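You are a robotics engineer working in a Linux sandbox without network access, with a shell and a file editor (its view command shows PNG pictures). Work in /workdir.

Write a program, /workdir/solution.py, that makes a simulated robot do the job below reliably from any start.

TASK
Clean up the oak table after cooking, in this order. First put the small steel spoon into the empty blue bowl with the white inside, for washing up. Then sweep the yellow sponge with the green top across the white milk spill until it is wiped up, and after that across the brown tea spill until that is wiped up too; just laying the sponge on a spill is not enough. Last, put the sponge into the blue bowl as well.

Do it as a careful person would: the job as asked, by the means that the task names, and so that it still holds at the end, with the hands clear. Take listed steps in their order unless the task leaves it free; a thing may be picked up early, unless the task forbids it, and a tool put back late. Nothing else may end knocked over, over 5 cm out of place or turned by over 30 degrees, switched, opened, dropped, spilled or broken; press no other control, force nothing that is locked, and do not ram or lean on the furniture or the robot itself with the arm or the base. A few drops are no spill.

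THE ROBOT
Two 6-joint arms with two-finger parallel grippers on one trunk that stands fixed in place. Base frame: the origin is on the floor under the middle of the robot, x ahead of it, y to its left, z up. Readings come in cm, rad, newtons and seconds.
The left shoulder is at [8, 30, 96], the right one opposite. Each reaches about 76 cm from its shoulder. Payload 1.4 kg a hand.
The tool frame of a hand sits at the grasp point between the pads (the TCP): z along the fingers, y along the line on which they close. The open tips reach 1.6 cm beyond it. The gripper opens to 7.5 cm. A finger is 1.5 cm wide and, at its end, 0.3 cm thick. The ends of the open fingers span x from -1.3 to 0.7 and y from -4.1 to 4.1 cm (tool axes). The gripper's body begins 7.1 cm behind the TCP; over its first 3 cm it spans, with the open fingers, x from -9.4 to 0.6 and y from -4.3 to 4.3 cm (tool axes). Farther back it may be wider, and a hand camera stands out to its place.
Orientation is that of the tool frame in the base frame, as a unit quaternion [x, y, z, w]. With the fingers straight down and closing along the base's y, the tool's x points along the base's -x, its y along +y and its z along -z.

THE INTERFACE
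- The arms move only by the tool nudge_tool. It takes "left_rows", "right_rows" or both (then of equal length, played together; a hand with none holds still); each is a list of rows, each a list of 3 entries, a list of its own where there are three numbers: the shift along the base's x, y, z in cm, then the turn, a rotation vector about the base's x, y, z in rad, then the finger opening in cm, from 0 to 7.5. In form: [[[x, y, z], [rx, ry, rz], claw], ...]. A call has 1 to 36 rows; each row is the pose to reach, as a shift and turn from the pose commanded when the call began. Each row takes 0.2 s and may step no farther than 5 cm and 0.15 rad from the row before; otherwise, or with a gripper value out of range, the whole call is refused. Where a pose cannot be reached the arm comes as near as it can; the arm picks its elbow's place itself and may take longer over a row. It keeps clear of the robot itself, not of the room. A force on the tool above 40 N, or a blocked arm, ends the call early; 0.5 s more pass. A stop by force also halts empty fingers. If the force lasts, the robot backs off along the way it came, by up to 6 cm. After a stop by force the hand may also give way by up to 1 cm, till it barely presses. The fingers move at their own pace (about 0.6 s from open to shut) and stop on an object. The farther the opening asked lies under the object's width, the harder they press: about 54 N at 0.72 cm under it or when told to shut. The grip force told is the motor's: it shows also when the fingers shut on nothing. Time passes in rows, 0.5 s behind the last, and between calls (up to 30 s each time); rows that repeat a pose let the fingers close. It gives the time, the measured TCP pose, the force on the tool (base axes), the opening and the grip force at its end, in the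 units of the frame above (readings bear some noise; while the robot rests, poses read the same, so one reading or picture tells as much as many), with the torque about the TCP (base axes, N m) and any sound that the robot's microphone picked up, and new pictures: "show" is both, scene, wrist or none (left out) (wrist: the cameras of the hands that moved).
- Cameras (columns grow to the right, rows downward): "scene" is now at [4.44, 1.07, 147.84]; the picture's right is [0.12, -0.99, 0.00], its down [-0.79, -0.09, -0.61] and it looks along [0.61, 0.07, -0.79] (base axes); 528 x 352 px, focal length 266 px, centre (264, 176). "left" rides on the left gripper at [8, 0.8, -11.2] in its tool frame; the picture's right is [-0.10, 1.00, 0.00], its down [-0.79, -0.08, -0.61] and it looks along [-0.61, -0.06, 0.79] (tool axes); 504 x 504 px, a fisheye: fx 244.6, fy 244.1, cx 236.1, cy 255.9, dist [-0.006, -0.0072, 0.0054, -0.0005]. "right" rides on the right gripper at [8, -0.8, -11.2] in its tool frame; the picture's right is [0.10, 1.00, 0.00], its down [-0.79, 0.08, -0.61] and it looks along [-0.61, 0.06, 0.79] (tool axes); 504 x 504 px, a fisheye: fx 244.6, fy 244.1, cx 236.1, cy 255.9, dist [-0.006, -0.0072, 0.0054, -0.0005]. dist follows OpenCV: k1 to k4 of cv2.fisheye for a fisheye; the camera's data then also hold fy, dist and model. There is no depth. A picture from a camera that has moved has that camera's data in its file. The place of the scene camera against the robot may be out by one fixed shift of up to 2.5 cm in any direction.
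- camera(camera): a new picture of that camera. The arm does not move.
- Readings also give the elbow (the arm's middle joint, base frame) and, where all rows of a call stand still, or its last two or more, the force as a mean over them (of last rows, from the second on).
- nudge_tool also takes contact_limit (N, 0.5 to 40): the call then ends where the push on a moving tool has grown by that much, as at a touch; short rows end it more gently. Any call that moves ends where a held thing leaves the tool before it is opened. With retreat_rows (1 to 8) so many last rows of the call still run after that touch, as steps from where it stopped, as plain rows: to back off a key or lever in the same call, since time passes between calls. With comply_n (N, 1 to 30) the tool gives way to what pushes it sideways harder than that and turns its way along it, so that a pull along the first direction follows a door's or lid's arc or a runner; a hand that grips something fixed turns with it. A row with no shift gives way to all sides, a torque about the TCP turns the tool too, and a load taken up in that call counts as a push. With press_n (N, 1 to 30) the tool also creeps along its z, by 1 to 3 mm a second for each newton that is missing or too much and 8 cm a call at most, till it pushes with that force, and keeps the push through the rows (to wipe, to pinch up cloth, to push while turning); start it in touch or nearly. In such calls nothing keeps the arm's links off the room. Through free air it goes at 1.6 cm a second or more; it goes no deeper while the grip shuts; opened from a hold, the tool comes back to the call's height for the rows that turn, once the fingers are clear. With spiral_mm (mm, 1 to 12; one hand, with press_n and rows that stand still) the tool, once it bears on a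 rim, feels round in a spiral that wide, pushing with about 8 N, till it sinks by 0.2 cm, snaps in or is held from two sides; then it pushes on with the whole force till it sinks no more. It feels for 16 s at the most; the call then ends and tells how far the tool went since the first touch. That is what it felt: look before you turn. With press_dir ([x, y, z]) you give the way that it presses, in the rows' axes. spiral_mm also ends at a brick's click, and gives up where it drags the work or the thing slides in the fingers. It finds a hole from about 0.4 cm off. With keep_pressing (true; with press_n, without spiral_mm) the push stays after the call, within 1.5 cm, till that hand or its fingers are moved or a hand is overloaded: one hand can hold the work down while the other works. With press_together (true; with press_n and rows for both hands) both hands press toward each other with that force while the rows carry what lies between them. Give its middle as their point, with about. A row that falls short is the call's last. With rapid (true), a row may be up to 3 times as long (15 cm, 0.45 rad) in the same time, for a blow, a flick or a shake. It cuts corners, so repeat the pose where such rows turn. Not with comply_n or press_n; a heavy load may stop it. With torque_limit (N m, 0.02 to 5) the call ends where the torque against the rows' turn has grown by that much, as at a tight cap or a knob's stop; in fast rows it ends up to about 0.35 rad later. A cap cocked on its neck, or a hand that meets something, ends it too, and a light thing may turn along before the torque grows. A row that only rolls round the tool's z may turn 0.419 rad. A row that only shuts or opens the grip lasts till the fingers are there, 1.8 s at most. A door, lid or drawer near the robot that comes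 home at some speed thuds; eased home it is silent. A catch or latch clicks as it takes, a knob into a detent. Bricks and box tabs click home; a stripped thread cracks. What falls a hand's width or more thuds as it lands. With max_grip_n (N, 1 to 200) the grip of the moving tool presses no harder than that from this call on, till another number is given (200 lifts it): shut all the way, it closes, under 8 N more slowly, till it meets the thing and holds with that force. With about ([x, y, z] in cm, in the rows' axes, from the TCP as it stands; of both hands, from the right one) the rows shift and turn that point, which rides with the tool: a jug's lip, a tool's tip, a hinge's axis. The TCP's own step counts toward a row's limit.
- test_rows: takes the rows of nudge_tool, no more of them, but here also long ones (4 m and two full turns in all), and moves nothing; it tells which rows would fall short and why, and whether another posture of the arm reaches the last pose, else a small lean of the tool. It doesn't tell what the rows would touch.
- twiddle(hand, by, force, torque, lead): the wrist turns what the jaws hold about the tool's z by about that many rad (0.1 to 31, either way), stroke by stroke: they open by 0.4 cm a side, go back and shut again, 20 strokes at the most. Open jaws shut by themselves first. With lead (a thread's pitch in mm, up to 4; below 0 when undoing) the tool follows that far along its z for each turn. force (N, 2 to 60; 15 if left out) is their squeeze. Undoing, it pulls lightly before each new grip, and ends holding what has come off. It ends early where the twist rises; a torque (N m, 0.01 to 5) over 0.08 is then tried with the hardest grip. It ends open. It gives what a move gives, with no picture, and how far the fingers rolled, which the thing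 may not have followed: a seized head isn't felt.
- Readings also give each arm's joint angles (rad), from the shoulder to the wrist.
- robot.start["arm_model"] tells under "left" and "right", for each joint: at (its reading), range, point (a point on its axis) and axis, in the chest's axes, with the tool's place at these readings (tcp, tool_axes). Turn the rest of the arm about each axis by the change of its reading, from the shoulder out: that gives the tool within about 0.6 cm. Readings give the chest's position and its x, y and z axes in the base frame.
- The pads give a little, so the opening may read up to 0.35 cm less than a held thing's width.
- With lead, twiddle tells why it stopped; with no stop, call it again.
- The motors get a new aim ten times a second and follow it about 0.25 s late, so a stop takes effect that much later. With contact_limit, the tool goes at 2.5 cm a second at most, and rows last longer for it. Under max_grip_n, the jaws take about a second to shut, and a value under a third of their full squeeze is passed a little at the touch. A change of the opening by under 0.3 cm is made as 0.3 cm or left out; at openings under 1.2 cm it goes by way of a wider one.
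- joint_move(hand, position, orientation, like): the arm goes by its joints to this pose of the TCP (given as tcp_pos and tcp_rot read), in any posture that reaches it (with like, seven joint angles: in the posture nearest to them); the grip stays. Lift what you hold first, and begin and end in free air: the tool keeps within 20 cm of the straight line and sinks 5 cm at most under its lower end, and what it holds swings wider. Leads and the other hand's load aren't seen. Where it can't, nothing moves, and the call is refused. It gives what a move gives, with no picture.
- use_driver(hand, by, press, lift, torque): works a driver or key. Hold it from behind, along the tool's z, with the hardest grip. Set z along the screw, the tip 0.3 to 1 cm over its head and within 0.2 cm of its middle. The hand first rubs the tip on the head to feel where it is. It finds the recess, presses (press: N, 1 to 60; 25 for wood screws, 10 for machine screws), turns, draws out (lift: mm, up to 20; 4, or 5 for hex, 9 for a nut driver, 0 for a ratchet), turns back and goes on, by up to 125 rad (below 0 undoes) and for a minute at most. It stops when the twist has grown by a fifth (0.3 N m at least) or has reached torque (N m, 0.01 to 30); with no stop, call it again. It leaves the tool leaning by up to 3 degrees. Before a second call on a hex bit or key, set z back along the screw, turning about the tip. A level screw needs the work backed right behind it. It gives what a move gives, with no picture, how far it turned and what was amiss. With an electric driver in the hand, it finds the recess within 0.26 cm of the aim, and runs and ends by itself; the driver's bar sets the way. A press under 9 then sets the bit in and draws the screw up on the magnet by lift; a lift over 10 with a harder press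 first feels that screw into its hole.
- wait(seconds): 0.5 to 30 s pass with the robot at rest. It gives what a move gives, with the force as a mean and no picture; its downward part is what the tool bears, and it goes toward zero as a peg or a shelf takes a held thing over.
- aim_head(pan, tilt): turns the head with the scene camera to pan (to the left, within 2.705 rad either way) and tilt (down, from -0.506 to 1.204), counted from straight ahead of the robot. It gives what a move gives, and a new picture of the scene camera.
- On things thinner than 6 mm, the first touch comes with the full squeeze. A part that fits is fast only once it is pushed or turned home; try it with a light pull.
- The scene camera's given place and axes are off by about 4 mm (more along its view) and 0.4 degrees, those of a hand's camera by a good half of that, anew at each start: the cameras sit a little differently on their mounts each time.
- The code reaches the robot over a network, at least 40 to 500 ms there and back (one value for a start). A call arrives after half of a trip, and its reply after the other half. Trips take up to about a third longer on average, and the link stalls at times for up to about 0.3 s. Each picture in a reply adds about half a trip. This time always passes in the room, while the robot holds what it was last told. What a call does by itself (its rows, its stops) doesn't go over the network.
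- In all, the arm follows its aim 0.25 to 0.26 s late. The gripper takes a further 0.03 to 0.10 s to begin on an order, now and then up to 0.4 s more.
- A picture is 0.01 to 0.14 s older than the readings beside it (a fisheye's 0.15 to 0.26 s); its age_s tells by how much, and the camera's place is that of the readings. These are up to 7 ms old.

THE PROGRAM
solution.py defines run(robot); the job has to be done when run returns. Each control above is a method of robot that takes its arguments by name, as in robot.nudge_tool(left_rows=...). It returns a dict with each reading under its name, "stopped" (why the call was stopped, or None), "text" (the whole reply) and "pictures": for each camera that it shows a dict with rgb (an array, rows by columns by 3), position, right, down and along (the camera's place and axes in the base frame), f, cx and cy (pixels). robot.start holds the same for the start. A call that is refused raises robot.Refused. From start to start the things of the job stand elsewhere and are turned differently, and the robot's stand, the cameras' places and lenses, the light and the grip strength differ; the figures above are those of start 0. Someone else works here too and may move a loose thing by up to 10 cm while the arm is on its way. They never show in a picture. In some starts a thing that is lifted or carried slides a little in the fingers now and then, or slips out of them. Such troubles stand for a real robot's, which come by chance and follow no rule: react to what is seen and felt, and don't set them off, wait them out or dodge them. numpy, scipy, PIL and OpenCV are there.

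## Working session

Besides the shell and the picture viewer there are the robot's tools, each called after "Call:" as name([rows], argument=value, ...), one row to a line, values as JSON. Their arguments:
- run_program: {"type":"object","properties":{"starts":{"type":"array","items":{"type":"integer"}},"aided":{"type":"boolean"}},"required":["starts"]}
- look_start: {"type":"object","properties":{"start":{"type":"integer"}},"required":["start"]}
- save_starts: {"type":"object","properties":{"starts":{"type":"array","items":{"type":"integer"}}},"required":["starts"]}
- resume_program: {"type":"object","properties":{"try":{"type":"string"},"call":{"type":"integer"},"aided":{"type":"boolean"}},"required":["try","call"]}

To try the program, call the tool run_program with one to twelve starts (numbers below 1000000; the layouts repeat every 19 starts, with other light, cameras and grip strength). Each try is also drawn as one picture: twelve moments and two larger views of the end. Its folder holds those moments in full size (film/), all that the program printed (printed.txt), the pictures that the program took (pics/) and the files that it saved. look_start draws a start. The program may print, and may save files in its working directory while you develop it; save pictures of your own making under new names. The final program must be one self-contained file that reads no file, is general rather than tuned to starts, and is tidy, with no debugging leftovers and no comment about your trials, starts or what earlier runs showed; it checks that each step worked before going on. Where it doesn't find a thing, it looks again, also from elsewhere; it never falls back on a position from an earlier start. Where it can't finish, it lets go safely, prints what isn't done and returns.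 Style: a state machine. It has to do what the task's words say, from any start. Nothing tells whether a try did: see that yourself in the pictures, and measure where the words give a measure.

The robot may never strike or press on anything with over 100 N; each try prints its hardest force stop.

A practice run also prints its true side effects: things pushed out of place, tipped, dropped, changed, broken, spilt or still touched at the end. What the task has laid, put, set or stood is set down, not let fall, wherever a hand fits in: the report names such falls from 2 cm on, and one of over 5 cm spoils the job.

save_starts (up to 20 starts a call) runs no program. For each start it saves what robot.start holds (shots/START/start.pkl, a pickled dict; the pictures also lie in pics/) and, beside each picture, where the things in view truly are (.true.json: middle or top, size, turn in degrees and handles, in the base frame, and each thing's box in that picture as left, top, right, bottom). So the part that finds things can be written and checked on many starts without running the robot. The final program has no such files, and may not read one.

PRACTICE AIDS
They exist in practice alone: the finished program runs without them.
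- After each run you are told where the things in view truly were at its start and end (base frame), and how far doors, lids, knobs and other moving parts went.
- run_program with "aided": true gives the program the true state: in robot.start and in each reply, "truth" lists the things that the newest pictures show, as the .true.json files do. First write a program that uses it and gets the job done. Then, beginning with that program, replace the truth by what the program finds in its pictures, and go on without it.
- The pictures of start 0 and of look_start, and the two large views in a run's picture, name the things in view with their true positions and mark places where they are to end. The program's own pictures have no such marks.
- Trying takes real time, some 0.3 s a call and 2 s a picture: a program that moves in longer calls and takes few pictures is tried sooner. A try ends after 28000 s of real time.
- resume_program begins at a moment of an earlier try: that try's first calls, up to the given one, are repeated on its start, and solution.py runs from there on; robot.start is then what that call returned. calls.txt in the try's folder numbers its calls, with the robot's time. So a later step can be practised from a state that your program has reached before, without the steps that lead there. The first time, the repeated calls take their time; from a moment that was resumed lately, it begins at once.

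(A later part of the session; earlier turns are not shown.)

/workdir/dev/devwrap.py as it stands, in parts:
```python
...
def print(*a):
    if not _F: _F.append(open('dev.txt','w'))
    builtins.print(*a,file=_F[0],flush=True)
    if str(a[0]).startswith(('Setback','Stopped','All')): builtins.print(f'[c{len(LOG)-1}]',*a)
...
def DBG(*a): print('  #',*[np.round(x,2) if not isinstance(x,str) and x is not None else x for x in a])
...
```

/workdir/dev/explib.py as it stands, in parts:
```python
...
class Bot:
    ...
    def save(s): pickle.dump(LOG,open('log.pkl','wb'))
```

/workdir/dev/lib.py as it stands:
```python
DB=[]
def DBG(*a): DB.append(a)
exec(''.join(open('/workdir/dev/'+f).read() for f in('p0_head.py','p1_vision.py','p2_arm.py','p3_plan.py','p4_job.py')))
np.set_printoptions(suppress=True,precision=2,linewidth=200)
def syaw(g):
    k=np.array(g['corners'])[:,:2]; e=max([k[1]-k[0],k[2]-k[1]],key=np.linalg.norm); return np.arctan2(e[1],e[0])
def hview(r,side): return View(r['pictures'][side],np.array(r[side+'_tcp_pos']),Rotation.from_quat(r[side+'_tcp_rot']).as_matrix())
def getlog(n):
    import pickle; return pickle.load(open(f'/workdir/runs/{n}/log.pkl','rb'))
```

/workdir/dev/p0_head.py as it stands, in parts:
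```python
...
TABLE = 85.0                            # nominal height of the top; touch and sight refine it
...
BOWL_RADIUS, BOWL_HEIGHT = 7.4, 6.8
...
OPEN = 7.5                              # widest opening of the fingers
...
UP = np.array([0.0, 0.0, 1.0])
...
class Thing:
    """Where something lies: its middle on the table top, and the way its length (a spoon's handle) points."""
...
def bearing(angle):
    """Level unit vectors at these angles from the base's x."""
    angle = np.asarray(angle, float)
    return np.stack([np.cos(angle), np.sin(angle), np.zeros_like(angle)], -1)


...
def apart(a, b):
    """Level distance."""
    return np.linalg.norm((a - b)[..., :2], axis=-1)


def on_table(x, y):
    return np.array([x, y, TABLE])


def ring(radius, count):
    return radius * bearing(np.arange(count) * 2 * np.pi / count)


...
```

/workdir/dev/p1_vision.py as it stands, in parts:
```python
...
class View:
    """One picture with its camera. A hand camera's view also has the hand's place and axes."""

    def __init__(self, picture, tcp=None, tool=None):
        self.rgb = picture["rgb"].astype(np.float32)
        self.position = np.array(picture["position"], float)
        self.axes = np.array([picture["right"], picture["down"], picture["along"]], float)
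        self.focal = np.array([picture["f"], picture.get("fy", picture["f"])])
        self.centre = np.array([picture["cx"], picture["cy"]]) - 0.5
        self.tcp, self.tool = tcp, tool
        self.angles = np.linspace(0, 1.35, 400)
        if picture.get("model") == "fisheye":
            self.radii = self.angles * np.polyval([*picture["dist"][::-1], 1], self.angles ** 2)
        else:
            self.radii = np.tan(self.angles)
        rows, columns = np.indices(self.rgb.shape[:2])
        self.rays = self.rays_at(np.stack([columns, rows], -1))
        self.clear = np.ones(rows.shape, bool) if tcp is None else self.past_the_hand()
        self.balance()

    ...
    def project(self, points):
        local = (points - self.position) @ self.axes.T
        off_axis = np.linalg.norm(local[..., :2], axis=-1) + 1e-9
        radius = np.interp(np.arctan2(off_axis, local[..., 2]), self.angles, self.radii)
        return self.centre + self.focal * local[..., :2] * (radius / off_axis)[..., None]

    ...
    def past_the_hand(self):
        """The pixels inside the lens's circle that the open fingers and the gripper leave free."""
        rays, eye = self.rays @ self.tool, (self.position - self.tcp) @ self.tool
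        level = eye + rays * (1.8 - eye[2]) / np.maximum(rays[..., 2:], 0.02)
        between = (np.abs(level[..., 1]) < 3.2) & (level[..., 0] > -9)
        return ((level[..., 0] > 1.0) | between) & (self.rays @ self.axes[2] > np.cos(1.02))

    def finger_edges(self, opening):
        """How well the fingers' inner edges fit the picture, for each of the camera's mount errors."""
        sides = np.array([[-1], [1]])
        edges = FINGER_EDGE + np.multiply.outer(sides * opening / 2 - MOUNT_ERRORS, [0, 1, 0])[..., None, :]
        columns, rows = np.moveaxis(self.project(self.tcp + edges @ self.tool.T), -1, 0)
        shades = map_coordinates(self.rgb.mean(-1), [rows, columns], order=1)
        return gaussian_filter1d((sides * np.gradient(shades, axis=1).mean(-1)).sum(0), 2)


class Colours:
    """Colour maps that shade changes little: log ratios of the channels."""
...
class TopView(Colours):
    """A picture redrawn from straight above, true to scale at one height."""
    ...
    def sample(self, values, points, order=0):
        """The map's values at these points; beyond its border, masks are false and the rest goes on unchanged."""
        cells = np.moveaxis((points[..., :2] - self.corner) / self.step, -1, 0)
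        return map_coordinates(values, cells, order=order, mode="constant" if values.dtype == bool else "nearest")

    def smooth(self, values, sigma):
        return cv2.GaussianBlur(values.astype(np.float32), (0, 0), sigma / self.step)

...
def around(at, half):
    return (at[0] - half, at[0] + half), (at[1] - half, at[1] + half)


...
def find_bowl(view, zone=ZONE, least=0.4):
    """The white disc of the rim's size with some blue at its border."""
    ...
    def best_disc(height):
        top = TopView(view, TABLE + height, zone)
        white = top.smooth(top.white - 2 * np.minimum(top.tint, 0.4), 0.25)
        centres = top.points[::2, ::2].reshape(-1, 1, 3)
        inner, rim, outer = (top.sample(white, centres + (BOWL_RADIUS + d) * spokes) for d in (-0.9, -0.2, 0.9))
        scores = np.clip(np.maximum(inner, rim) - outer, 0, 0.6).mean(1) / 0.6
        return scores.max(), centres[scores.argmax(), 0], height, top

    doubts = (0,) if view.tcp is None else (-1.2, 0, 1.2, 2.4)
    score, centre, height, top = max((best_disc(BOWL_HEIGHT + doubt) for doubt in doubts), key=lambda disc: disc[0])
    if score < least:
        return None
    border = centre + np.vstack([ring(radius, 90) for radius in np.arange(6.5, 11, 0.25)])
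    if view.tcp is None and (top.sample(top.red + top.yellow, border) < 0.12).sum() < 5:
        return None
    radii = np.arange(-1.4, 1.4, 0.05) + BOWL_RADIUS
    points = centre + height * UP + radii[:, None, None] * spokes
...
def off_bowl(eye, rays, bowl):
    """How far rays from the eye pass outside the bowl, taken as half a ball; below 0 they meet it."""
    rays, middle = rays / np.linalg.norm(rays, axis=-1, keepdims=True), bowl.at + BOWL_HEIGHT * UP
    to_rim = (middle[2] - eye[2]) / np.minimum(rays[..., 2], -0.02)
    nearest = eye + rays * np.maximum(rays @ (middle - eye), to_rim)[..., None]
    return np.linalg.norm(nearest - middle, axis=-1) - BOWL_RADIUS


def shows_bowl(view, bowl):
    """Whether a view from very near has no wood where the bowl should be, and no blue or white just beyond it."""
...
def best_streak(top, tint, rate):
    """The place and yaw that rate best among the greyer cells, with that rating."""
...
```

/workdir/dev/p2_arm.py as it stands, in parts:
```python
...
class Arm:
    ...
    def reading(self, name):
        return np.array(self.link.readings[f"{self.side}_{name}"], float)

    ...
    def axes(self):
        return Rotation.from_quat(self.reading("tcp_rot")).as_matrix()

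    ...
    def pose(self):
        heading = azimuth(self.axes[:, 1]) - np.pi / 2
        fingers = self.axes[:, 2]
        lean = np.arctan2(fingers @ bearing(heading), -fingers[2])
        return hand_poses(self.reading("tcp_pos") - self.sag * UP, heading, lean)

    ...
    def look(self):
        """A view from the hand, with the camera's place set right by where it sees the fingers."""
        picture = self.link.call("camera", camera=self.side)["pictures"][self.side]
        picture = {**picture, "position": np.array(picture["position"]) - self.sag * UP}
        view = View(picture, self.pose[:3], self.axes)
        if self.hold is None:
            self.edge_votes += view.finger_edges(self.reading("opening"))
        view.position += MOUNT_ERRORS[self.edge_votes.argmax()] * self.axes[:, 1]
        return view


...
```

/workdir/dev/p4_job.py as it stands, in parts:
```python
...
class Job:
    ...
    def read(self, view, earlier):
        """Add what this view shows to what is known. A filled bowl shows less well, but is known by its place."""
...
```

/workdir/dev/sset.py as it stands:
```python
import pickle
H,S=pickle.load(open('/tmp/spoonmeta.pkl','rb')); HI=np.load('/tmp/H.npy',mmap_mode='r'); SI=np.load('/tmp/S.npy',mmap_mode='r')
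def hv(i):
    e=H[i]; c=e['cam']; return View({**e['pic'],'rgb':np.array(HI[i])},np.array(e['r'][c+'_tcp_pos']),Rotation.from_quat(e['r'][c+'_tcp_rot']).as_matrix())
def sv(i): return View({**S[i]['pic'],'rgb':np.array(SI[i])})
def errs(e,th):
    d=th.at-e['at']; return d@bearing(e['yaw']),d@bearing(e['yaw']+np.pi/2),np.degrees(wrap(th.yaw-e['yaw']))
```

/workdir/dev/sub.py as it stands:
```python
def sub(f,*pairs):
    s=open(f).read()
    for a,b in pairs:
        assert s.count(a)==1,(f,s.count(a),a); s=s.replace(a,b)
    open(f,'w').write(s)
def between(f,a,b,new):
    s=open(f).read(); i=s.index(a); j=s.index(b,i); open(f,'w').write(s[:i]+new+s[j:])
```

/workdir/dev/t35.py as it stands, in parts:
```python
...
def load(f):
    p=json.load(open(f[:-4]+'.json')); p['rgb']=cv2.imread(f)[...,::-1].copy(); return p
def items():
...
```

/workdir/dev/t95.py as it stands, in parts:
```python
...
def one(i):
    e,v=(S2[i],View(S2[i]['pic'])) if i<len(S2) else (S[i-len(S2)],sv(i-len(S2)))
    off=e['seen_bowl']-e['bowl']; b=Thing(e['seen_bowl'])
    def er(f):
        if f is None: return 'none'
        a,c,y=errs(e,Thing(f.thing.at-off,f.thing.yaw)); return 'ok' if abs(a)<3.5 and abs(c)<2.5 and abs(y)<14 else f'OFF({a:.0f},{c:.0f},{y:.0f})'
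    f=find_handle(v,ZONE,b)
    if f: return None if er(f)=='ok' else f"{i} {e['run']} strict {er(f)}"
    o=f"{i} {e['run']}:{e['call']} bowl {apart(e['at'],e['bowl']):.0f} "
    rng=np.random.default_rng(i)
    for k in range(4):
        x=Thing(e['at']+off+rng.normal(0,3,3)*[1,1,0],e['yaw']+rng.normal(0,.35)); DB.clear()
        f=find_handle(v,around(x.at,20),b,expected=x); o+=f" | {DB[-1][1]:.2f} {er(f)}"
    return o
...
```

View /tmp/a.png

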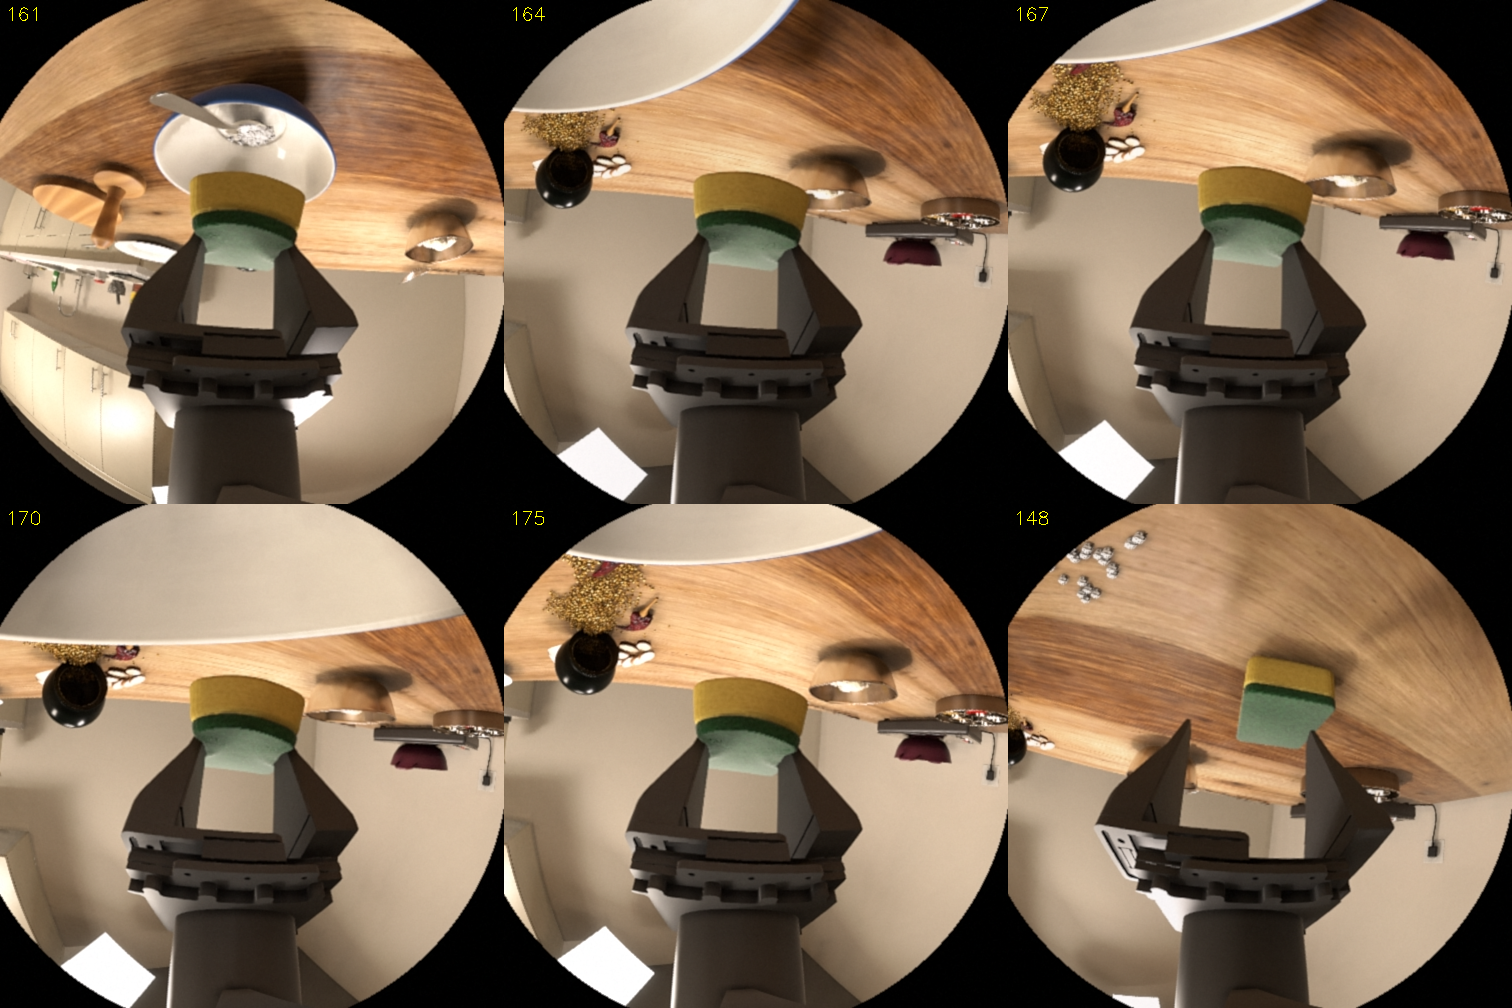

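```bash
cd /workdir/dev; cat > t99.py <<'E'
# hand views of the bowl (over_bowl and stow looks), with the truth where known
from lib import *
import glob,pickle,re
out=[]; imgs=[]
for d in sorted(glob.glob('/workdir/runs/0[2-9]*')):
    n=d.split('/')[-1]
    if n[:3]<'028': continue
    try: L=getlog(n); txt=open(d+'/dev.txt').read()
    except Exception: continue
    T={}
    sags={int(m[2]):float(m[1]) for m in re.finditer(r'# look bowl .* sag (\S+) misfit \S+\n  look c(\d+)',txt)}
    rises={int(m[2]):float(m[1]) for m in re.finditer(r'# look bowl .* rise (\S+) sag \S+ misfit \S+\n  look c(\d+)',txt)}
    fits={int(m[3]):(float(m[1]),float(m[2])) for m in re.finditer(r'# look bowl \[ *(\S+) +(\S+?) *\].*\n  look c(\d+)',txt)}
    for i,(tag,r) in enumerate(L):
        for t in r.get('truth') or []: T[t['name']]=t
        P=r.get('pictures') or {}
        if tag in('over_bowl','stow') and len(P)==1 and 'scene' not in P:
            cam=list(P)[0]; R={}
            for j in range(i+1):
                if cam+'_tcp_pos' in L[j][1]: R=L[j][1]
            if tag=='over_bowl' and i not in fits: continue
            k=max(c for c in fits if c<=i) if any(c<=i for c in fits) else None
            if k is None: continue
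            sag=sags[k]+(rises[k] if tag=='over_bowl' else 0)
            pic={a:b for a,b in P[cam].items() if a!='rgb'}; imgs.append(P[cam]['rgb'])
            out.append(dict(run=n,call=i,tag=tag,pic=pic,tcp=np.array(R[cam+'_tcp_pos']),rot=R[cam+'_tcp_rot'],op=R[cam+'_opening'],sag=float(np.clip(sag,-1.2,2.8)),fit=on_table(*fits[k]),true=on_table(*T['cereal bowl']['centre'][:2]) if 'cereal bowl' in T else None))
np.save('/tmp/B.npy',np.array(imgs)); pickle.dump(out,open('/tmp/B.pkl','wb')); print(len(out),sum(e['tag']=='stow' for e in out),sum(e['true'] is not None for e in out))
E
OMP_NUM_THREADS=1 python t99.py; cat > bset.py <<'E'
import pickle
B=pickle.load(open('/tmp/B.pkl','rb')); BI=np.load('/tmp/B.npy',mmap_mode='r')
def bv(i):
    e=B[i]; return View({**e['pic'],'rgb':np.array(BI[i]),'position':np.array(e['pic']['position'])-e['sag']*UP},e['tcp']-e['sag']*UP,Rotation.from_quat(e['rot']).as_matrix())
E
cat > t100.py <<'E'
from lib import *
exec(open('bset.py').read())
from multiprocessing import Pool
cv2.setNumThreads(1)
def scores(view,zone,height):
    spokes=ring(1.0,48); top=TopView(view,TABLE+height,zone)
    white=top.smooth(top.white-2*np.minimum(top.tint,0.4),0.25); tint=top.smooth(top.tint,0.25)
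    c=top.points[::2,::2].reshape(-1,1,3)
    inner,rim,outer=(top.sample(white,c+(BOWL_RADIUS+d)*spokes) for d in(-0.9,-0.2,0.9))
    con=np.clip(np.maximum(inner,rim)-outer,0,0.6)/0.6
    t=np.minimum(*(top.sample(tint,c+(BOWL_RADIUS+d)*spokes) for d in(-0.9,-0.2)))
    return c[:,0],con.mean(1),(con*np.clip((0.3-t)/0.12,0,1)).mean(1),t
def one(i):
    e=B[i]; v=bv(i); at=e['true'] if e['true'] is not None else e['fit']; res=[]
    for h in(-1.2,0,1.2,2.4):
        c,a,b,t=scores(v,around(e['fit'],22) if '057_start243' not in e['run'] else around(at,26),BOWL_HEIGHT+h); near=apart(c,at)<4.5; far=apart(c,at)>7
        res.append([a[near].max(),a[far].max(),b[near].max(),b[far].max()])
    return np.max(res,0)
ids=[i for i,e in enumerate(B) if e['tag']=='over_bowl']
R=np.array(Pool(2).map(one,ids,4))
print(len(R)); 
for k,n in enumerate(('old true','old false','new true','new false')): print(n,np.percentile(R[:,k],[0,1,5,50,95,99,100]))
for j in np.argsort(R[:,2]-R[:,3])[:14]: print(ids[j],B[ids[j]]['run'],B[ids[j]]['call'],R[j])
print('old margins',np.sort(R[:,0]-R[:,1])[:14])
E
OMP_NUM_THREADS=1 timeout 560 python t100.py
```

```text
438 282 438
156
old true [0.18 0.28 0.67 0.84 0.99 1.   1.  ]
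old false [0.32 0.34 0.36 0.45 0.59 0.68 0.74]
new true [0.14 0.22 0.59 0.76 0.99 0.99 0.99]
new false [0.23 0.24 0.26 0.32 0.46 0.56 0.6 ]
415 057_start243 164 [0.31 0.64 0.25 0.6 ]
416 057_start243 167 [0.18 0.59 0.14 0.48]
418 057_start243 175 [0.24 0.51 0.17 0.45]
252 044_start243 23 [0.56 0.5  0.52 0.5 ]
22 033_start53 27 [0.74 0.59 0.67 0.56]
320 053_start224 108 [0.67 0.54 0.61 0.47]
254 044_start243 30 [0.71 0.51 0.6  0.44]
234 044_start240 31 [0.58 0.42 0.49 0.3 ]
429 057_start245 226 [0.8  0.65 0.75 0.55]
154 037_start228 54 [0.65 0.43 0.65 0.42]
82 034_start205 23 [0.7  0.42 0.61 0.38]
55 033_start85 128 [0.7  0.51 0.65 0.42]
188 037_start233 145 [0.99 0.69 0.81 0.57]
321 053_start224 111 [0.79 0.52 0.77 0.52]
old margins [-0.41 -0.33 -0.27 -0.01  0.06  0.12  0.13  0.14  0.15  0.15  0.16  0.18  0.18  0.19]
```

```bash
cd /workdir/dev; cat > t101.py <<'E'
from lib import *
from PIL import Image
import sys
exec(open('bset.py').read())
rows=[]
for i in map(int,sys.argv[1:]):
    e=B[i]; v=bv(i); top=TopView(v,TABLE+BOWL_HEIGHT+1.2,around(e['true'],26))
    u,w=np.moveaxis(v.project(top.points+(BOWL_HEIGHT+1.2)*UP).astype(np.float32),-1,0); rgb=cv2.remap(v.rgb,u,w,cv2.INTER_LINEAR); rgb[~top.seen]*=0.3
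    g=lambda a: np.repeat(np.clip(a,0,255)[...,None],3,2)
    im=np.hstack([np.clip(rgb,0,255)[::-1,::-1],g(top.tint*500)[::-1,::-1]]).astype(np.uint8); im=cv2.resize(im,None,fx=1.6,fy=1.6)
    raw=cv2.resize(np.array(BI[i]),(im.shape[0],im.shape[0])); im=np.hstack([raw,im]); cv2.putText(im,f"{i} {e['run']}",(5,20),0,0.6,(255,255,0),1); rows.append(im)
Image.fromarray(np.vstack(rows)).save('/tmp/a.png')
E
python t101.py 414 252 22 429
```

```text
Traceback (most recent call last):
  File "/workdir/dev/t101.py", line 12, in <module>
    Image.fromarray(np.vstack(rows)).save('/tmp/a.png')
                    ~~~~~~~~~^^^^^^
ValueError: all the input array dimensions except for the concatenation axis must match exactly, but along dimension 1, the array at index 0 has size 1000 and the array at index 3 has size 999
```

View /tmp/a.png

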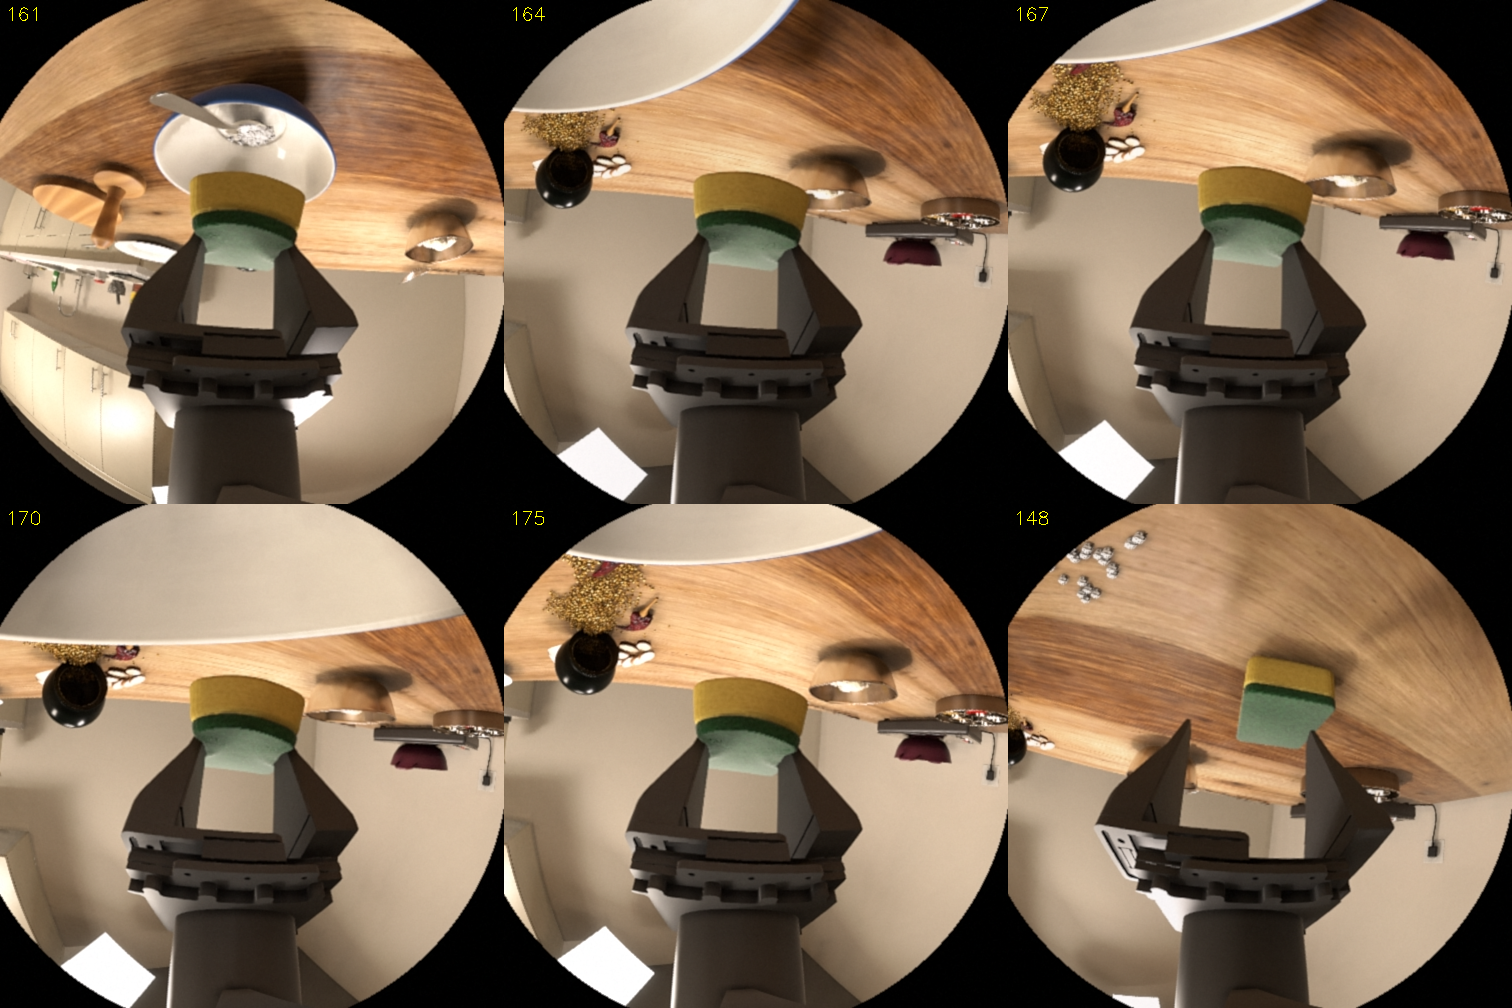

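```bash
cd /workdir/dev; sed -i 's/im=cv2.resize(im,None,fx=1.6,fy=1.6)/im=cv2.resize(im,(600,300))/' t101.py; python t101.py 414 252 22 429
```

```text
(no output)
```

View /tmp/a.png

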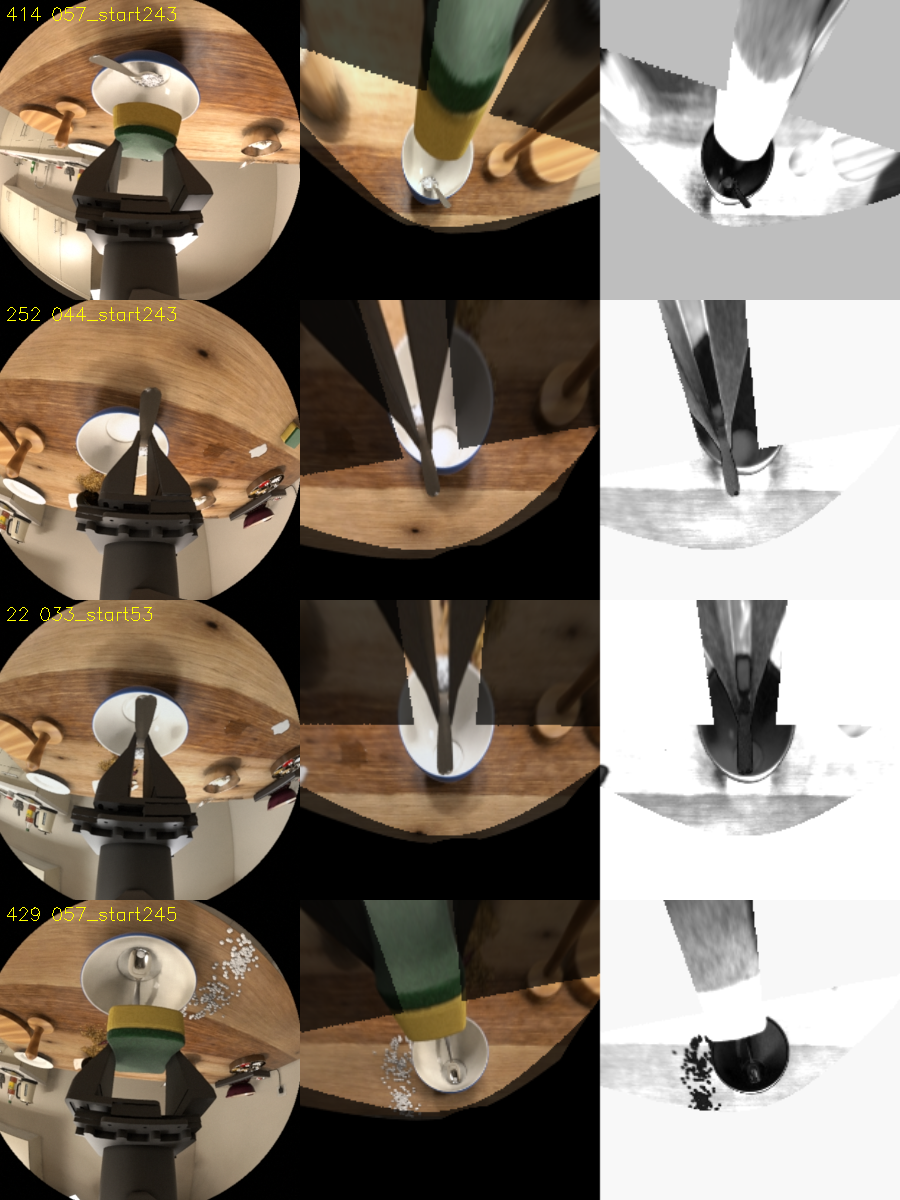

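```bash
cd /workdir/dev; cat > t100.py <<'E'
from lib import *
exec(open('bset.py').read())
from multiprocessing import Pool
cv2.setNumThreads(1)
def scores(view,zone,height):
    spokes=ring(1.0,48); top=TopView(view,TABLE+height,zone)
    white=top.smooth(top.white-2*np.minimum(top.tint,0.4),0.25)
    c=top.points[::2,::2].reshape(-1,1,3)
    inner,rim,outer=(top.sample(white,c+(BOWL_RADIUS+d)*spokes) for d in(-0.9,-0.2,0.9))
    con=(np.clip(np.maximum(inner,rim)-outer,0,0.6)/0.6).mean(1)
    wood=top.smooth(top.wood()&(top.tint>0.25),2.5)[::2,::2].ravel()
    pale=top.smooth(top.seen&(top.tint<0.25)&(top.white>np.median(top.white)),2.5)[::2,::2].ravel()
    return c[:,0],con,con-wood,con-wood+0.5*pale
def one(i):
    e=B[i]; v=bv(i); at=e['true']; res=[]
    for h in np.arange(-3.6,3.7,1.2):
        c,*S=scores(v,around(at,24),BOWL_HEIGHT+h); near=apart(c,at)<4.5; far=apart(c,at)>6
        res.append([s[m].max() for s in S for m in(near,far)])
    return np.max(res,0)
ids=[i for i,e in enumerate(B) if e['tag']=='over_bowl']
R=np.array(Pool(2).map(one,ids,4))
for k in range(6): print(k,np.percentile(R[:,k],[0,2,5,50,95,99,100]))
for j in np.argsort(R[:,2]-R[:,3])[:10]: print(ids[j],B[ids[j]]['run'],B[ids[j]]['call'],R[j])
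for k in(0,2,4): print('margins',np.sort(R[:,k]-R[:,k+1])[:14])
E
OMP_NUM_THREADS=1 timeout 560 python t100.py
```

```text
0 [0.18 0.57 0.67 0.84 0.99 1.   1.  ]
1 [0.34 0.38 0.39 0.49 0.65 0.7  0.74]
2 [0.18 0.56 0.62 0.81 0.98 0.99 0.99]
3 [0.23 0.29 0.31 0.44 0.61 0.67 0.7 ]
4 [0.19 0.74 0.79 1.2  1.44 1.46 1.47]
5 [0.32 0.41 0.5  0.84 1.06 1.14 1.18]
416 057_start243 167 [0.18 0.69 0.18 0.69 0.19 1.18]
415 057_start243 164 [0.31 0.62 0.3  0.62 0.4  1.11]
418 057_start243 175 [0.24 0.56 0.24 0.53 0.28 0.98]
252 044_start243 23 [0.56 0.57 0.56 0.57 0.88 0.91]
85 034_start205 135 [0.73 0.64 0.68 0.64 1.1  0.96]
320 053_start224 108 [0.66 0.59 0.65 0.59 0.99 0.87]
254 044_start243 30 [0.72 0.61 0.71 0.61 1.03 0.88]
22 033_start53 27 [0.73 0.61 0.73 0.61 1.04 0.86]
55 033_start85 128 [0.69 0.52 0.65 0.52 0.96 0.88]
411 057_start243 44 [0.72 0.59 0.71 0.58 1.14 1.05]
margins [-0.51 -0.32 -0.31 -0.01 -0.01  0.07  0.09  0.11  0.11  0.12  0.13  0.15  0.15  0.15]
margins [-0.51 -0.31 -0.29 -0.01  0.04  0.07  0.11  0.12  0.13  0.13  0.14  0.14  0.14  0.15]
margins [-0.99 -0.71 -0.7  -0.02  0.04  0.04  0.08  0.08  0.08  0.12  0.12  0.12  0.13  0.14]
```

```bash
cd /workdir/dev; cat > /tmp/e.py <<'E'
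exec(open('sub.py').read())
sub('p1_vision.py',('''else (-1.2, 0, 1.2, 2.4)''','''else np.linspace(-3.6, 3.6, 7)'''),
('''        scores = np.clip(np.maximum(inner, rim) - outer, 0, 0.6).mean(1) / 0.6
''','''        scores = np.clip(np.maximum(inner, rim) - outer, 0, 0.6).mean(1) / 0.6
        scores -= top.smooth(top.wood() & (top.tint > 0.25), 2.5)[::2, ::2].ravel()
'''))
E
python /tmp/e.py; cat > t102.py <<'E'
from lib import *
exec(open('bset.py').read())
from multiprocessing import Pool
cv2.setNumThreads(1)
def one(a):
    i,ds=a; e=B[i]; s0=e['sag']; e['sag']=float(np.clip(s0+ds,-1.2,2.8)); v=bv(i); sag=e['sag']; e['sag']=s0; DB.clear()
    try: f=find_bowl(v,around(e['true'],20))
    except Exception as x: f=None
    if f is None: return i,sag,99,0,0,0,0,0,0
    sc=DB[-1]; v.position=v.position+f.rise*UP; shows_bowl(v,f.thing)
    return i,sag,apart(f.thing.at,e['true']),f.misfit,f.tilt,f.rise,sc[1],sc[2]-BOWL_HEIGHT,DB[-1][1]+DB[-1][2]
ids=[(i,ds) for i,e in enumerate(B) if e['tag']=='over_bowl' for ds in((0,-4) if i%2 else (0,4))]
R=np.array(Pool(2).map(one,ids,4)); np.save('/tmp/rb.npy',R)
for k,n in enumerate('i sag err misfit tilt rise score doubt check'.split()): print(n,np.percentile(R[:,k],[0,2,5,50,90,95,98,100]))
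for r in R:
    if r[2]>3 or r[3]>1.8 or r[8]>0.2: print(B[int(r[0])]['run'],B[int(r[0])]['call'],r)
E
OMP_NUM_THREADS=1 timeout 570 python t102.py
```

```text
i [  0.     9.    19.65 225.5  398.7  416.9  428.   435.  ]
sag [-1.2  -1.2  -1.2   0.32  2.8   2.8   2.8   2.8 ]
err [ 0.02  0.08  0.1   0.45  1.08  1.61  5.66 19.42]
misfit [0.15 0.2  0.22 0.33 1.57 2.68 4.   8.23]
tilt [0.01 0.02 0.02 0.05 0.11 0.13 0.14 0.24]
rise [-3.91 -2.45 -1.6   0.29  2.8   3.03  3.41  4.18]
score [0.46 0.56 0.62 0.81 0.98 0.98 0.99 0.99]
doubt [-3.6 -3.6 -3.6 -0.   1.2  2.4  3.6  3.6]
check [0.   0.   0.   0.01 0.04 0.07 0.13 0.19]
033_start17 162 [18.    0.59  0.63  2.33  0.08  0.43  0.74 -1.2   0.  ]
033_start53 141 [25.    2.6   1.46  3.19  0.02  1.22  0.79 -1.2   0.02]
033_start53 141 [25.   -1.2   1.54  2.92  0.02 -2.45  0.76  2.4   0.02]
033_start81 139 [43.   -0.27  0.16  2.65  0.06  0.51  0.76 -0.    0.  ]
033_start81 139 [43.   -1.2   0.26  2.44  0.04 -0.38  0.76  1.2   0.  ]
033_start85 128 [55.    0.64  1.06  1.89  0.03  0.3   0.65 -0.    0.  ]
033_start85 128 [55.   -1.2   1.97  2.96  0.12 -0.94  0.66 -0.    0.  ]
034_start205 23 [82.    0.8   1.72  3.38  0.06 -0.7   0.68 -0.    0.02]
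034_start205 23 [82.    2.8   1.19  4.17  0.01  0.73  0.66 -1.2   0.02]
034_start212 153 [112.     0.59   1.14   1.82   0.12   0.32   0.68  -1.2    0.  ]
037_start227 172 [151.     0.47   1.16   2.38   0.1    0.73   0.68  -1.2    0.  ]
037_start227 172 [151.    -1.2    1.13   4.22   0.09  -0.81   0.68  -0.     0.  ]
042_start207 223 [206.     0.54   1.12   3.18   0.08   0.5    0.71  -1.2    0.  ]
042_start207 223 [206.     2.8    1.33   2.49   0.12   2.8    0.72  -3.6    0.01]
044_start240 31 [234.     0.13   2.54   1.91   0.24   0.65   0.64  -3.6    0.01]
044_start243 23 [252.     0.86   6.01   0.85   0.17  -0.28   0.57  -2.4    0.06]
044_start243 23 [252.     2.8    4.41   1.57   0.09   0.36   0.55  -1.2    0.06]
044_start243 143 [257.    -1.2    3.13   6.05   0.18  -1.31   0.68  -1.2    0.03]
048_start232 20 [302.     0.46   1.3    2.84   0.11   0.53   0.68  -2.4    0.  ]
057_start243 164 [415.     2.35  19.42   2.04   0.05   0.37   0.54  -0.     0.04]
057_start243 164 [415.    -1.2   18.3    1.39   0.13  -2.67   0.54   3.6    0.19]
057_start243 167 [416.     0.14  17.64   8.23   0.09  -3.06   0.54   3.6    0.06]
057_start243 167 [416.     2.8   17.45   4.78   0.03  -1.53   0.58   1.2    0.05]
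057_start243 175 [418.     0.26  14.61   5.51   0.07  -3.28   0.54   3.6    0.13]
057_start243 175 [418.     2.8   13.84   6.51   0.04  -2.36   0.46   2.4    0.15]
057_start244 157 [422.     0.27   0.67   2.98   0.11   0.05   0.7    1.2    0.01]
057_start245 226 [429.     0.57   0.46   2.47   0.12  -0.37   0.77   1.2    0.06]
057_start245 226 [429.    -1.2    0.45   3.27   0.13  -2.08   0.75   2.4    0.05]
057_start246 188 [435.     0.46   1.54   2.7    0.09   1.15   0.72  -1.2    0.07]
057_start246 188 [435.    -1.2    1.62   2.05   0.1   -0.46   0.72  -0.     0.04]
```

```bash
cd /workdir/dev; cp p1_vision.py /tmp/p1_before.py; cat > /tmp/e.py <<'E'
exec(open('sub.py').read())
sub('p1_vision.py',('''    """One picture with its camera. A hand camera's view also has the hand's place and axes."""

    def __init__(self, picture, tcp=None, tool=None):''','''    """One picture with its camera. A hand camera's view also has the hand's place, axes and opening."""

    def __init__(self, picture, tcp=None, tool=None, opening=OPEN):'''),
('''        self.tcp, self.tool = tcp, tool
''','''        self.tcp, self.tool, self.opening = tcp, tool, opening
'''),
('''        """The pixels inside the lens's circle that the open fingers and the gripper leave free."""
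        rays, eye = self.rays @ self.tool, (self.position - self.tcp) @ self.tool
        level = eye + rays * (1.8 - eye[2]) / np.maximum(rays[..., 2:], 0.02)
        between = (np.abs(level[..., 1]) < 3.2) & (level[..., 0] > -9)
        return ((level[..., 0] > 1.0) | between) & (self.rays @ self.axes[2] > np.cos(1.02))

    def finger_edges(self, opening):
''','''        """The pixels inside the lens's circle that look down, past the fingers and the gripper."""
        rays, eye = self.rays @ self.tool, (self.position - self.tcp) @ self.tool
        level = eye + rays * (1.8 - eye[2]) / np.maximum(rays[..., 2:], 0.02)
        beyond, aside = 1 - level[..., 0], np.abs(level[..., 1]) - self.opening / 2
        fingers = (beyond > 0) & (aside > -0.55) & (aside < 1 + beyond * (0.6 + 0.065 * self.opening))
        return ~fingers & (beyond < 10) & (self.rays @ self.axes[2] > np.cos(1.02)) & (self.rays[..., 2] < -0.25)

    def finger_edges(self):
'''),
("sides * opening / 2 - MOUNT","sides * self.opening / 2 - MOUNT"))
sub('p2_arm.py',('''View(picture, self.pose[:3], self.axes)''','''View(picture, self.pose[:3], self.axes, float(self.reading("opening")))'''),
('''view.finger_edges(self.reading("opening"))''','''view.finger_edges()'''))
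sub('bset.py',("as_matrix())","as_matrix(),e['op'])"))
E
python /tmp/e.py; cat > t103.py <<'E'
from lib import *
from PIL import Image
exec(open('bset.py').read()); exec(open('sset.py').read())
ims=[]
for v in [bv(i) for i in(414,252,22,429,415,234)]+[hv(i) for i in(10,200)]:
    im=np.clip(v.rgb,0,255); im[~v.clear]=im[~v.clear]*0.6+[0,0,90]; ims.append(cv2.resize(im.astype(np.uint8),(330,330)))
Image.fromarray(np.vstack([np.hstack(ims[:4]),np.hstack(ims[4:])])).save('/tmp/a.png')
E
python t103.py; sed -i 's/r\[3\]>1.8 or/r[3]>3 or/' t102.py; OMP_NUM_THREADS=1 timeout 570 python t102.py
```

```text
i [  0.     9.    19.65 225.5  398.7  416.9  428.   435.  ]
sag [-1.2  -1.2  -1.2   0.32  2.8   2.8   2.8   2.8 ]
err [ 0.02  0.09  0.1   0.42  1.02  1.38  3.02 16.81]
misfit [ 0.17  0.2   0.22  0.32  0.97  2.46  3.24 13.84]
tilt [0.01 0.02 0.02 0.05 0.12 0.14 0.16 0.21]
rise [-4.45 -2.38 -1.6   0.29  2.77  3.04  3.42  4.18]
score [0.5  0.59 0.61 0.78 0.98 0.98 0.99 0.99]
doubt [-3.6 -3.6 -3.6 -0.   1.2  2.4  3.6  3.6]
check [0.   0.   0.   0.   0.05 0.09 0.14 0.21]
033_start53 141 [25.    2.6   1.46  3.19  0.02  1.22  0.79 -1.2   0.02]
044_start243 143 [257.    -1.2    3.13   6.05   0.18  -1.31   0.68  -1.2    0.03]
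057_start243 164 [415.     2.35  15.5    3.24   0.06   0.54   0.51  -1.2    0.17]
057_start243 164 [415.    -1.2   16.81   5.12   0.07  -2.75   0.54   2.4    0.21]
057_start243 167 [416.     0.14  16.11   9.79   0.15  -2.15   0.68   2.4    0.15]
057_start243 167 [416.     2.8   15.49   5.79   0.07   0.05   0.57  -0.     0.18]
057_start243 175 [418.     0.26  11.64  13.84   0.21  -3.94   0.54   3.6    0.03]
057_start243 175 [418.     2.8   16.73   5.59   0.02   0.04   0.5   -0.     0.1 ]
057_start245 226 [429.    -1.2    0.42   3.2    0.13  -2.06   0.75   2.4    0.06]
```

View /tmp/a.png

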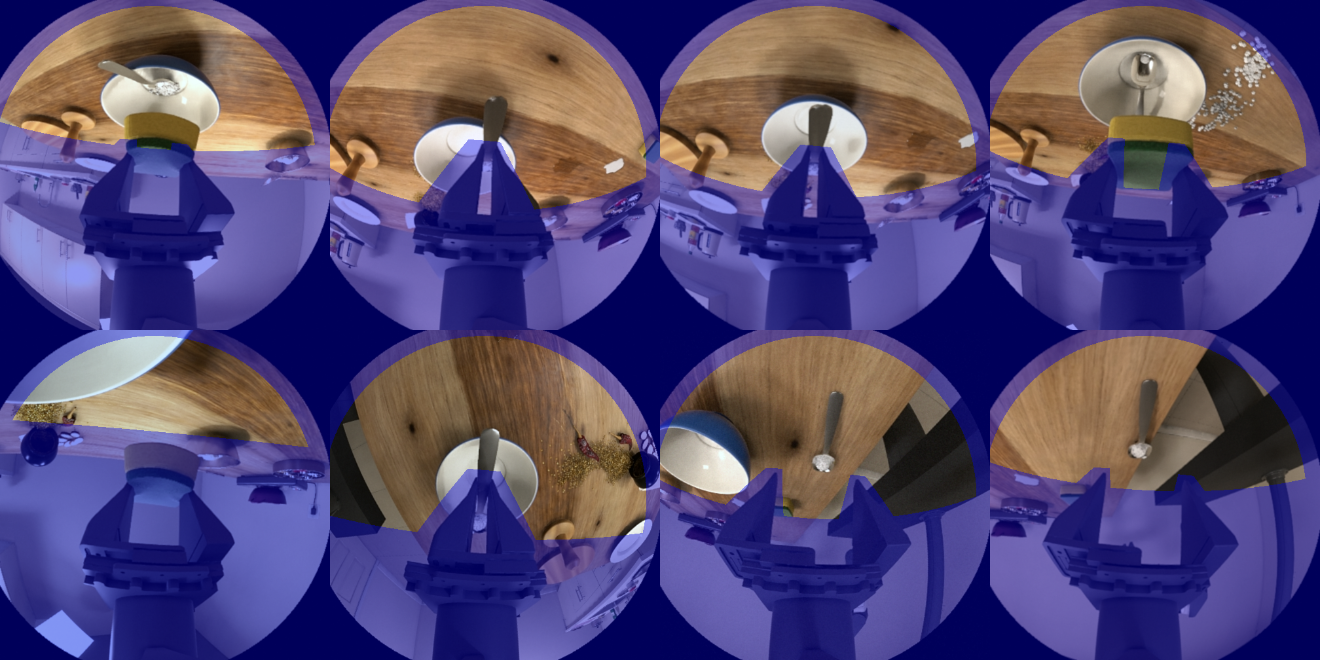

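```bash
cd /workdir/dev; cat > t104.py <<'E'
from lib import *
exec(open('bset.py').read())
from multiprocessing import Pool
cv2.setNumThreads(1)
def one(i):
    e=B[i]; v=bv(i); out=[i,apart(e['fit'],e['true'])]; rng=np.random.default_rng(i)
    for d in(0,3,5,8):
        DB.clear()
        with np.errstate(all='ignore'):
            try: shows_bowl(v,Thing(e['fit']+d*bearing(rng.uniform(0,6.28)))); out.append(DB[-1][1]+DB[-1][2])
            except Exception: out.append(9)
    return out
R=np.array(Pool(2).map(one,[i for i,e in enumerate(B) if e['tag']=='stow'],4))
ok=R[:,1]<2.5
for k in range(2,6): print(k,np.percentile(R[ok,k],[0,5,25,50,75,95,99,100]))
for r in R:
    if r[2]>0.12 or r[1]>2.5: print(B[int(r[0])]['run'],B[int(r[0])]['call'],r)
E
OMP_NUM_THREADS=1 timeout 570 python t104.py
```

```text
2 [0.   0.   0.   0.   0.01 0.1  0.19 0.68]
3 [0.01 0.05 0.14 0.18 0.22 0.31 0.56 0.64]
4 [0.03 0.19 0.38 0.45 0.56 0.81 1.03 1.26]
5 [0.02 0.33 0.55 0.67 0.79 1.08 1.4  1.5 ]
033_start17 45 [16.    0.32  0.68  0.64  0.84  0.59]
037_start232 214 [183.     0.22   0.14   0.28   0.54   0.71]
037_start232 217 [184.     0.22   0.14   0.27   0.6    0.79]
044_start240 158 [238.     0.19   0.49   0.56   0.72   0.82]
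055_start218 55 [358.     0.78   0.13   0.27   0.45   0.7 ]
057_start243 170 [417.    16.59   0.9    0.94   0.88   0.99]
057_start245 110 [427.     0.55   0.37   0.57   0.55   0.48]
```

```bash
cd /workdir/dev; cat > t105.py <<'E'
from lib import *
from PIL import Image
exec(open('bset.py').read())
ims=[]
for i in(16,238,427,183):
    v=bv(i); im=np.clip(v.rgb,0,255); o=off_bowl(v.position,v.rays,Thing(B[i]['fit'])); im[np.abs(o+1.2)<0.05]=[255,0,0]; im[np.abs(o-1.5)<0.05]=[0,255,0]
    DB.clear(); shows_bowl(v,Thing(B[i]['fit'])); print(DB, np.median(v.rgb/np.maximum(BI[i],1),axis=(0,1)))
    ims.append(np.vstack([cv2.resize(np.array(BI[i])[:330],(378,248)),cv2.resize(im.astype(np.uint8)[:330],(378,248))]))
Image.fromarray(np.hstack(ims)).save('/tmp/a.png')
E
python t105.py
```

```text
[('bowl check', np.float64(0.6759449252089095), np.float64(0.0008326642281499986))] [1.05 1.   0.9 ]
[('bowl check', np.float64(0.48632182534942064), np.float64(0.0))] [1.19 1.   0.84]
[('bowl check', np.float64(0.3733286335330748), np.float64(0.00025848901421689577))] [1.09 1.   0.9 ]
[('bowl check', np.float64(0.00099628656824563), np.float64(0.13617425957793677))] [0.98 1.   1.03]
```

View /tmp/a.png

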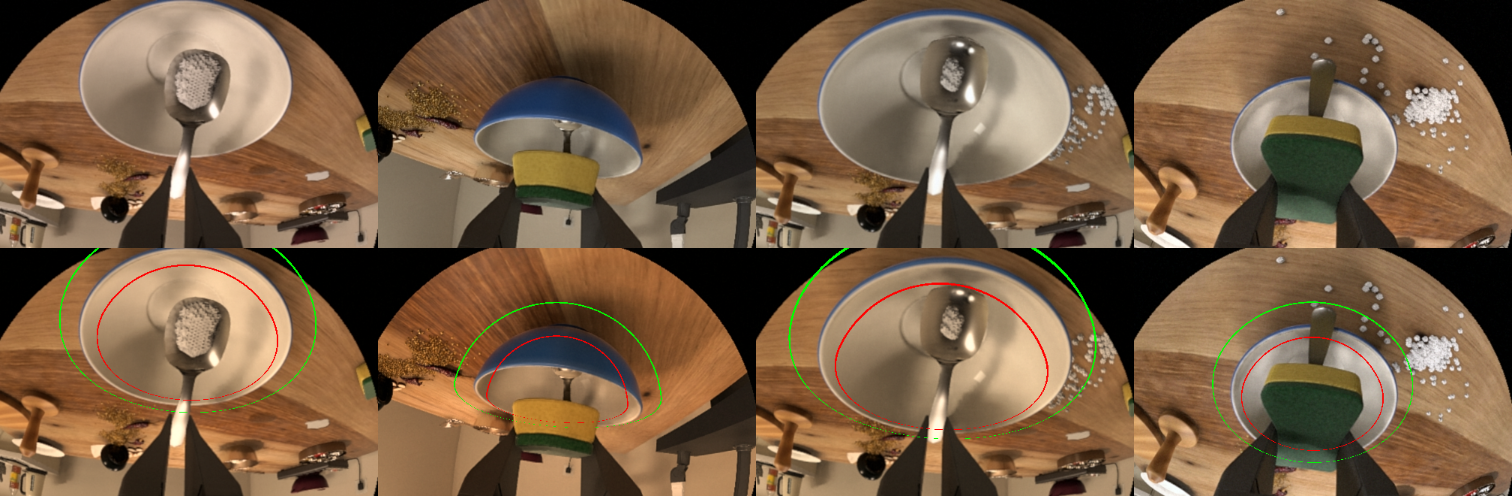

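```bash
cd /workdir/dev; cat > /tmp/e.py <<'E'
exec(open('sub.py').read())
between('p1_vision.py','def shows_bowl(','def best_streak(','''def bowl_mismatch(view, bowl):
    """How much wood a very near view has where the bowl should be, and blue or white just beyond; 1 is all of it."""
    colours, outside = Colours(cv2.GaussianBlur(view.rgb, (0, 0), 1.0)), off_bowl(view.position, view.rays, bowl)
    inside, beyond = outside < -1.2, view.clear & (outside > 1.5) & (outside < 5)
    warmth = colours.red + colours.yellow
    warmth -= np.percentile(warmth[beyond], 60)
    wood = (warmth > -0.2) & (np.abs(colours.yellow - colours.red - 0.07) < 0.2) & (colours.bright > 3.3)
    white = (warmth < -0.3) & (colours.bright > np.percentile(colours.bright[inside], 80) - 0.3)
    DBG('bowl check', (wood & inside).sum() / inside.sum(), (((warmth < -1.1) | white) & beyond).sum() / inside.sum())
    return ((wood & inside).sum() + (((warmth < -1.1) | white) & beyond).sum()) / inside.sum()


''')
E
python /tmp/e.py; sed -i 's/shows_bowl/bowl_mismatch/g' t102.py t104.py t105.py; OMP_NUM_THREADS=1 timeout 570 python t104.py
```

```text
2 [0.   0.   0.   0.01 0.03 0.08 0.14 0.18]
3 [0.   0.09 0.15 0.19 0.24 0.35 0.52 0.62]
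4 [0.14 0.27 0.42 0.52 0.65 1.   1.05 1.1 ]
5 [0.14 0.47 0.66 0.75 0.86 1.01 1.12 1.27]
034_start205 142 [87.    0.97  0.16  0.11  0.53  0.25]
037_start232 214 [183.     0.22   0.18   0.3    0.58   0.73]
037_start232 217 [184.     0.22   0.16   0.28   0.65   0.81]
057_start243 170 [417.    16.59   0.9    0.94   0.88   0.99]
057_start245 234 [431.     0.6    0.14   0.35   0.56   0.71]
```

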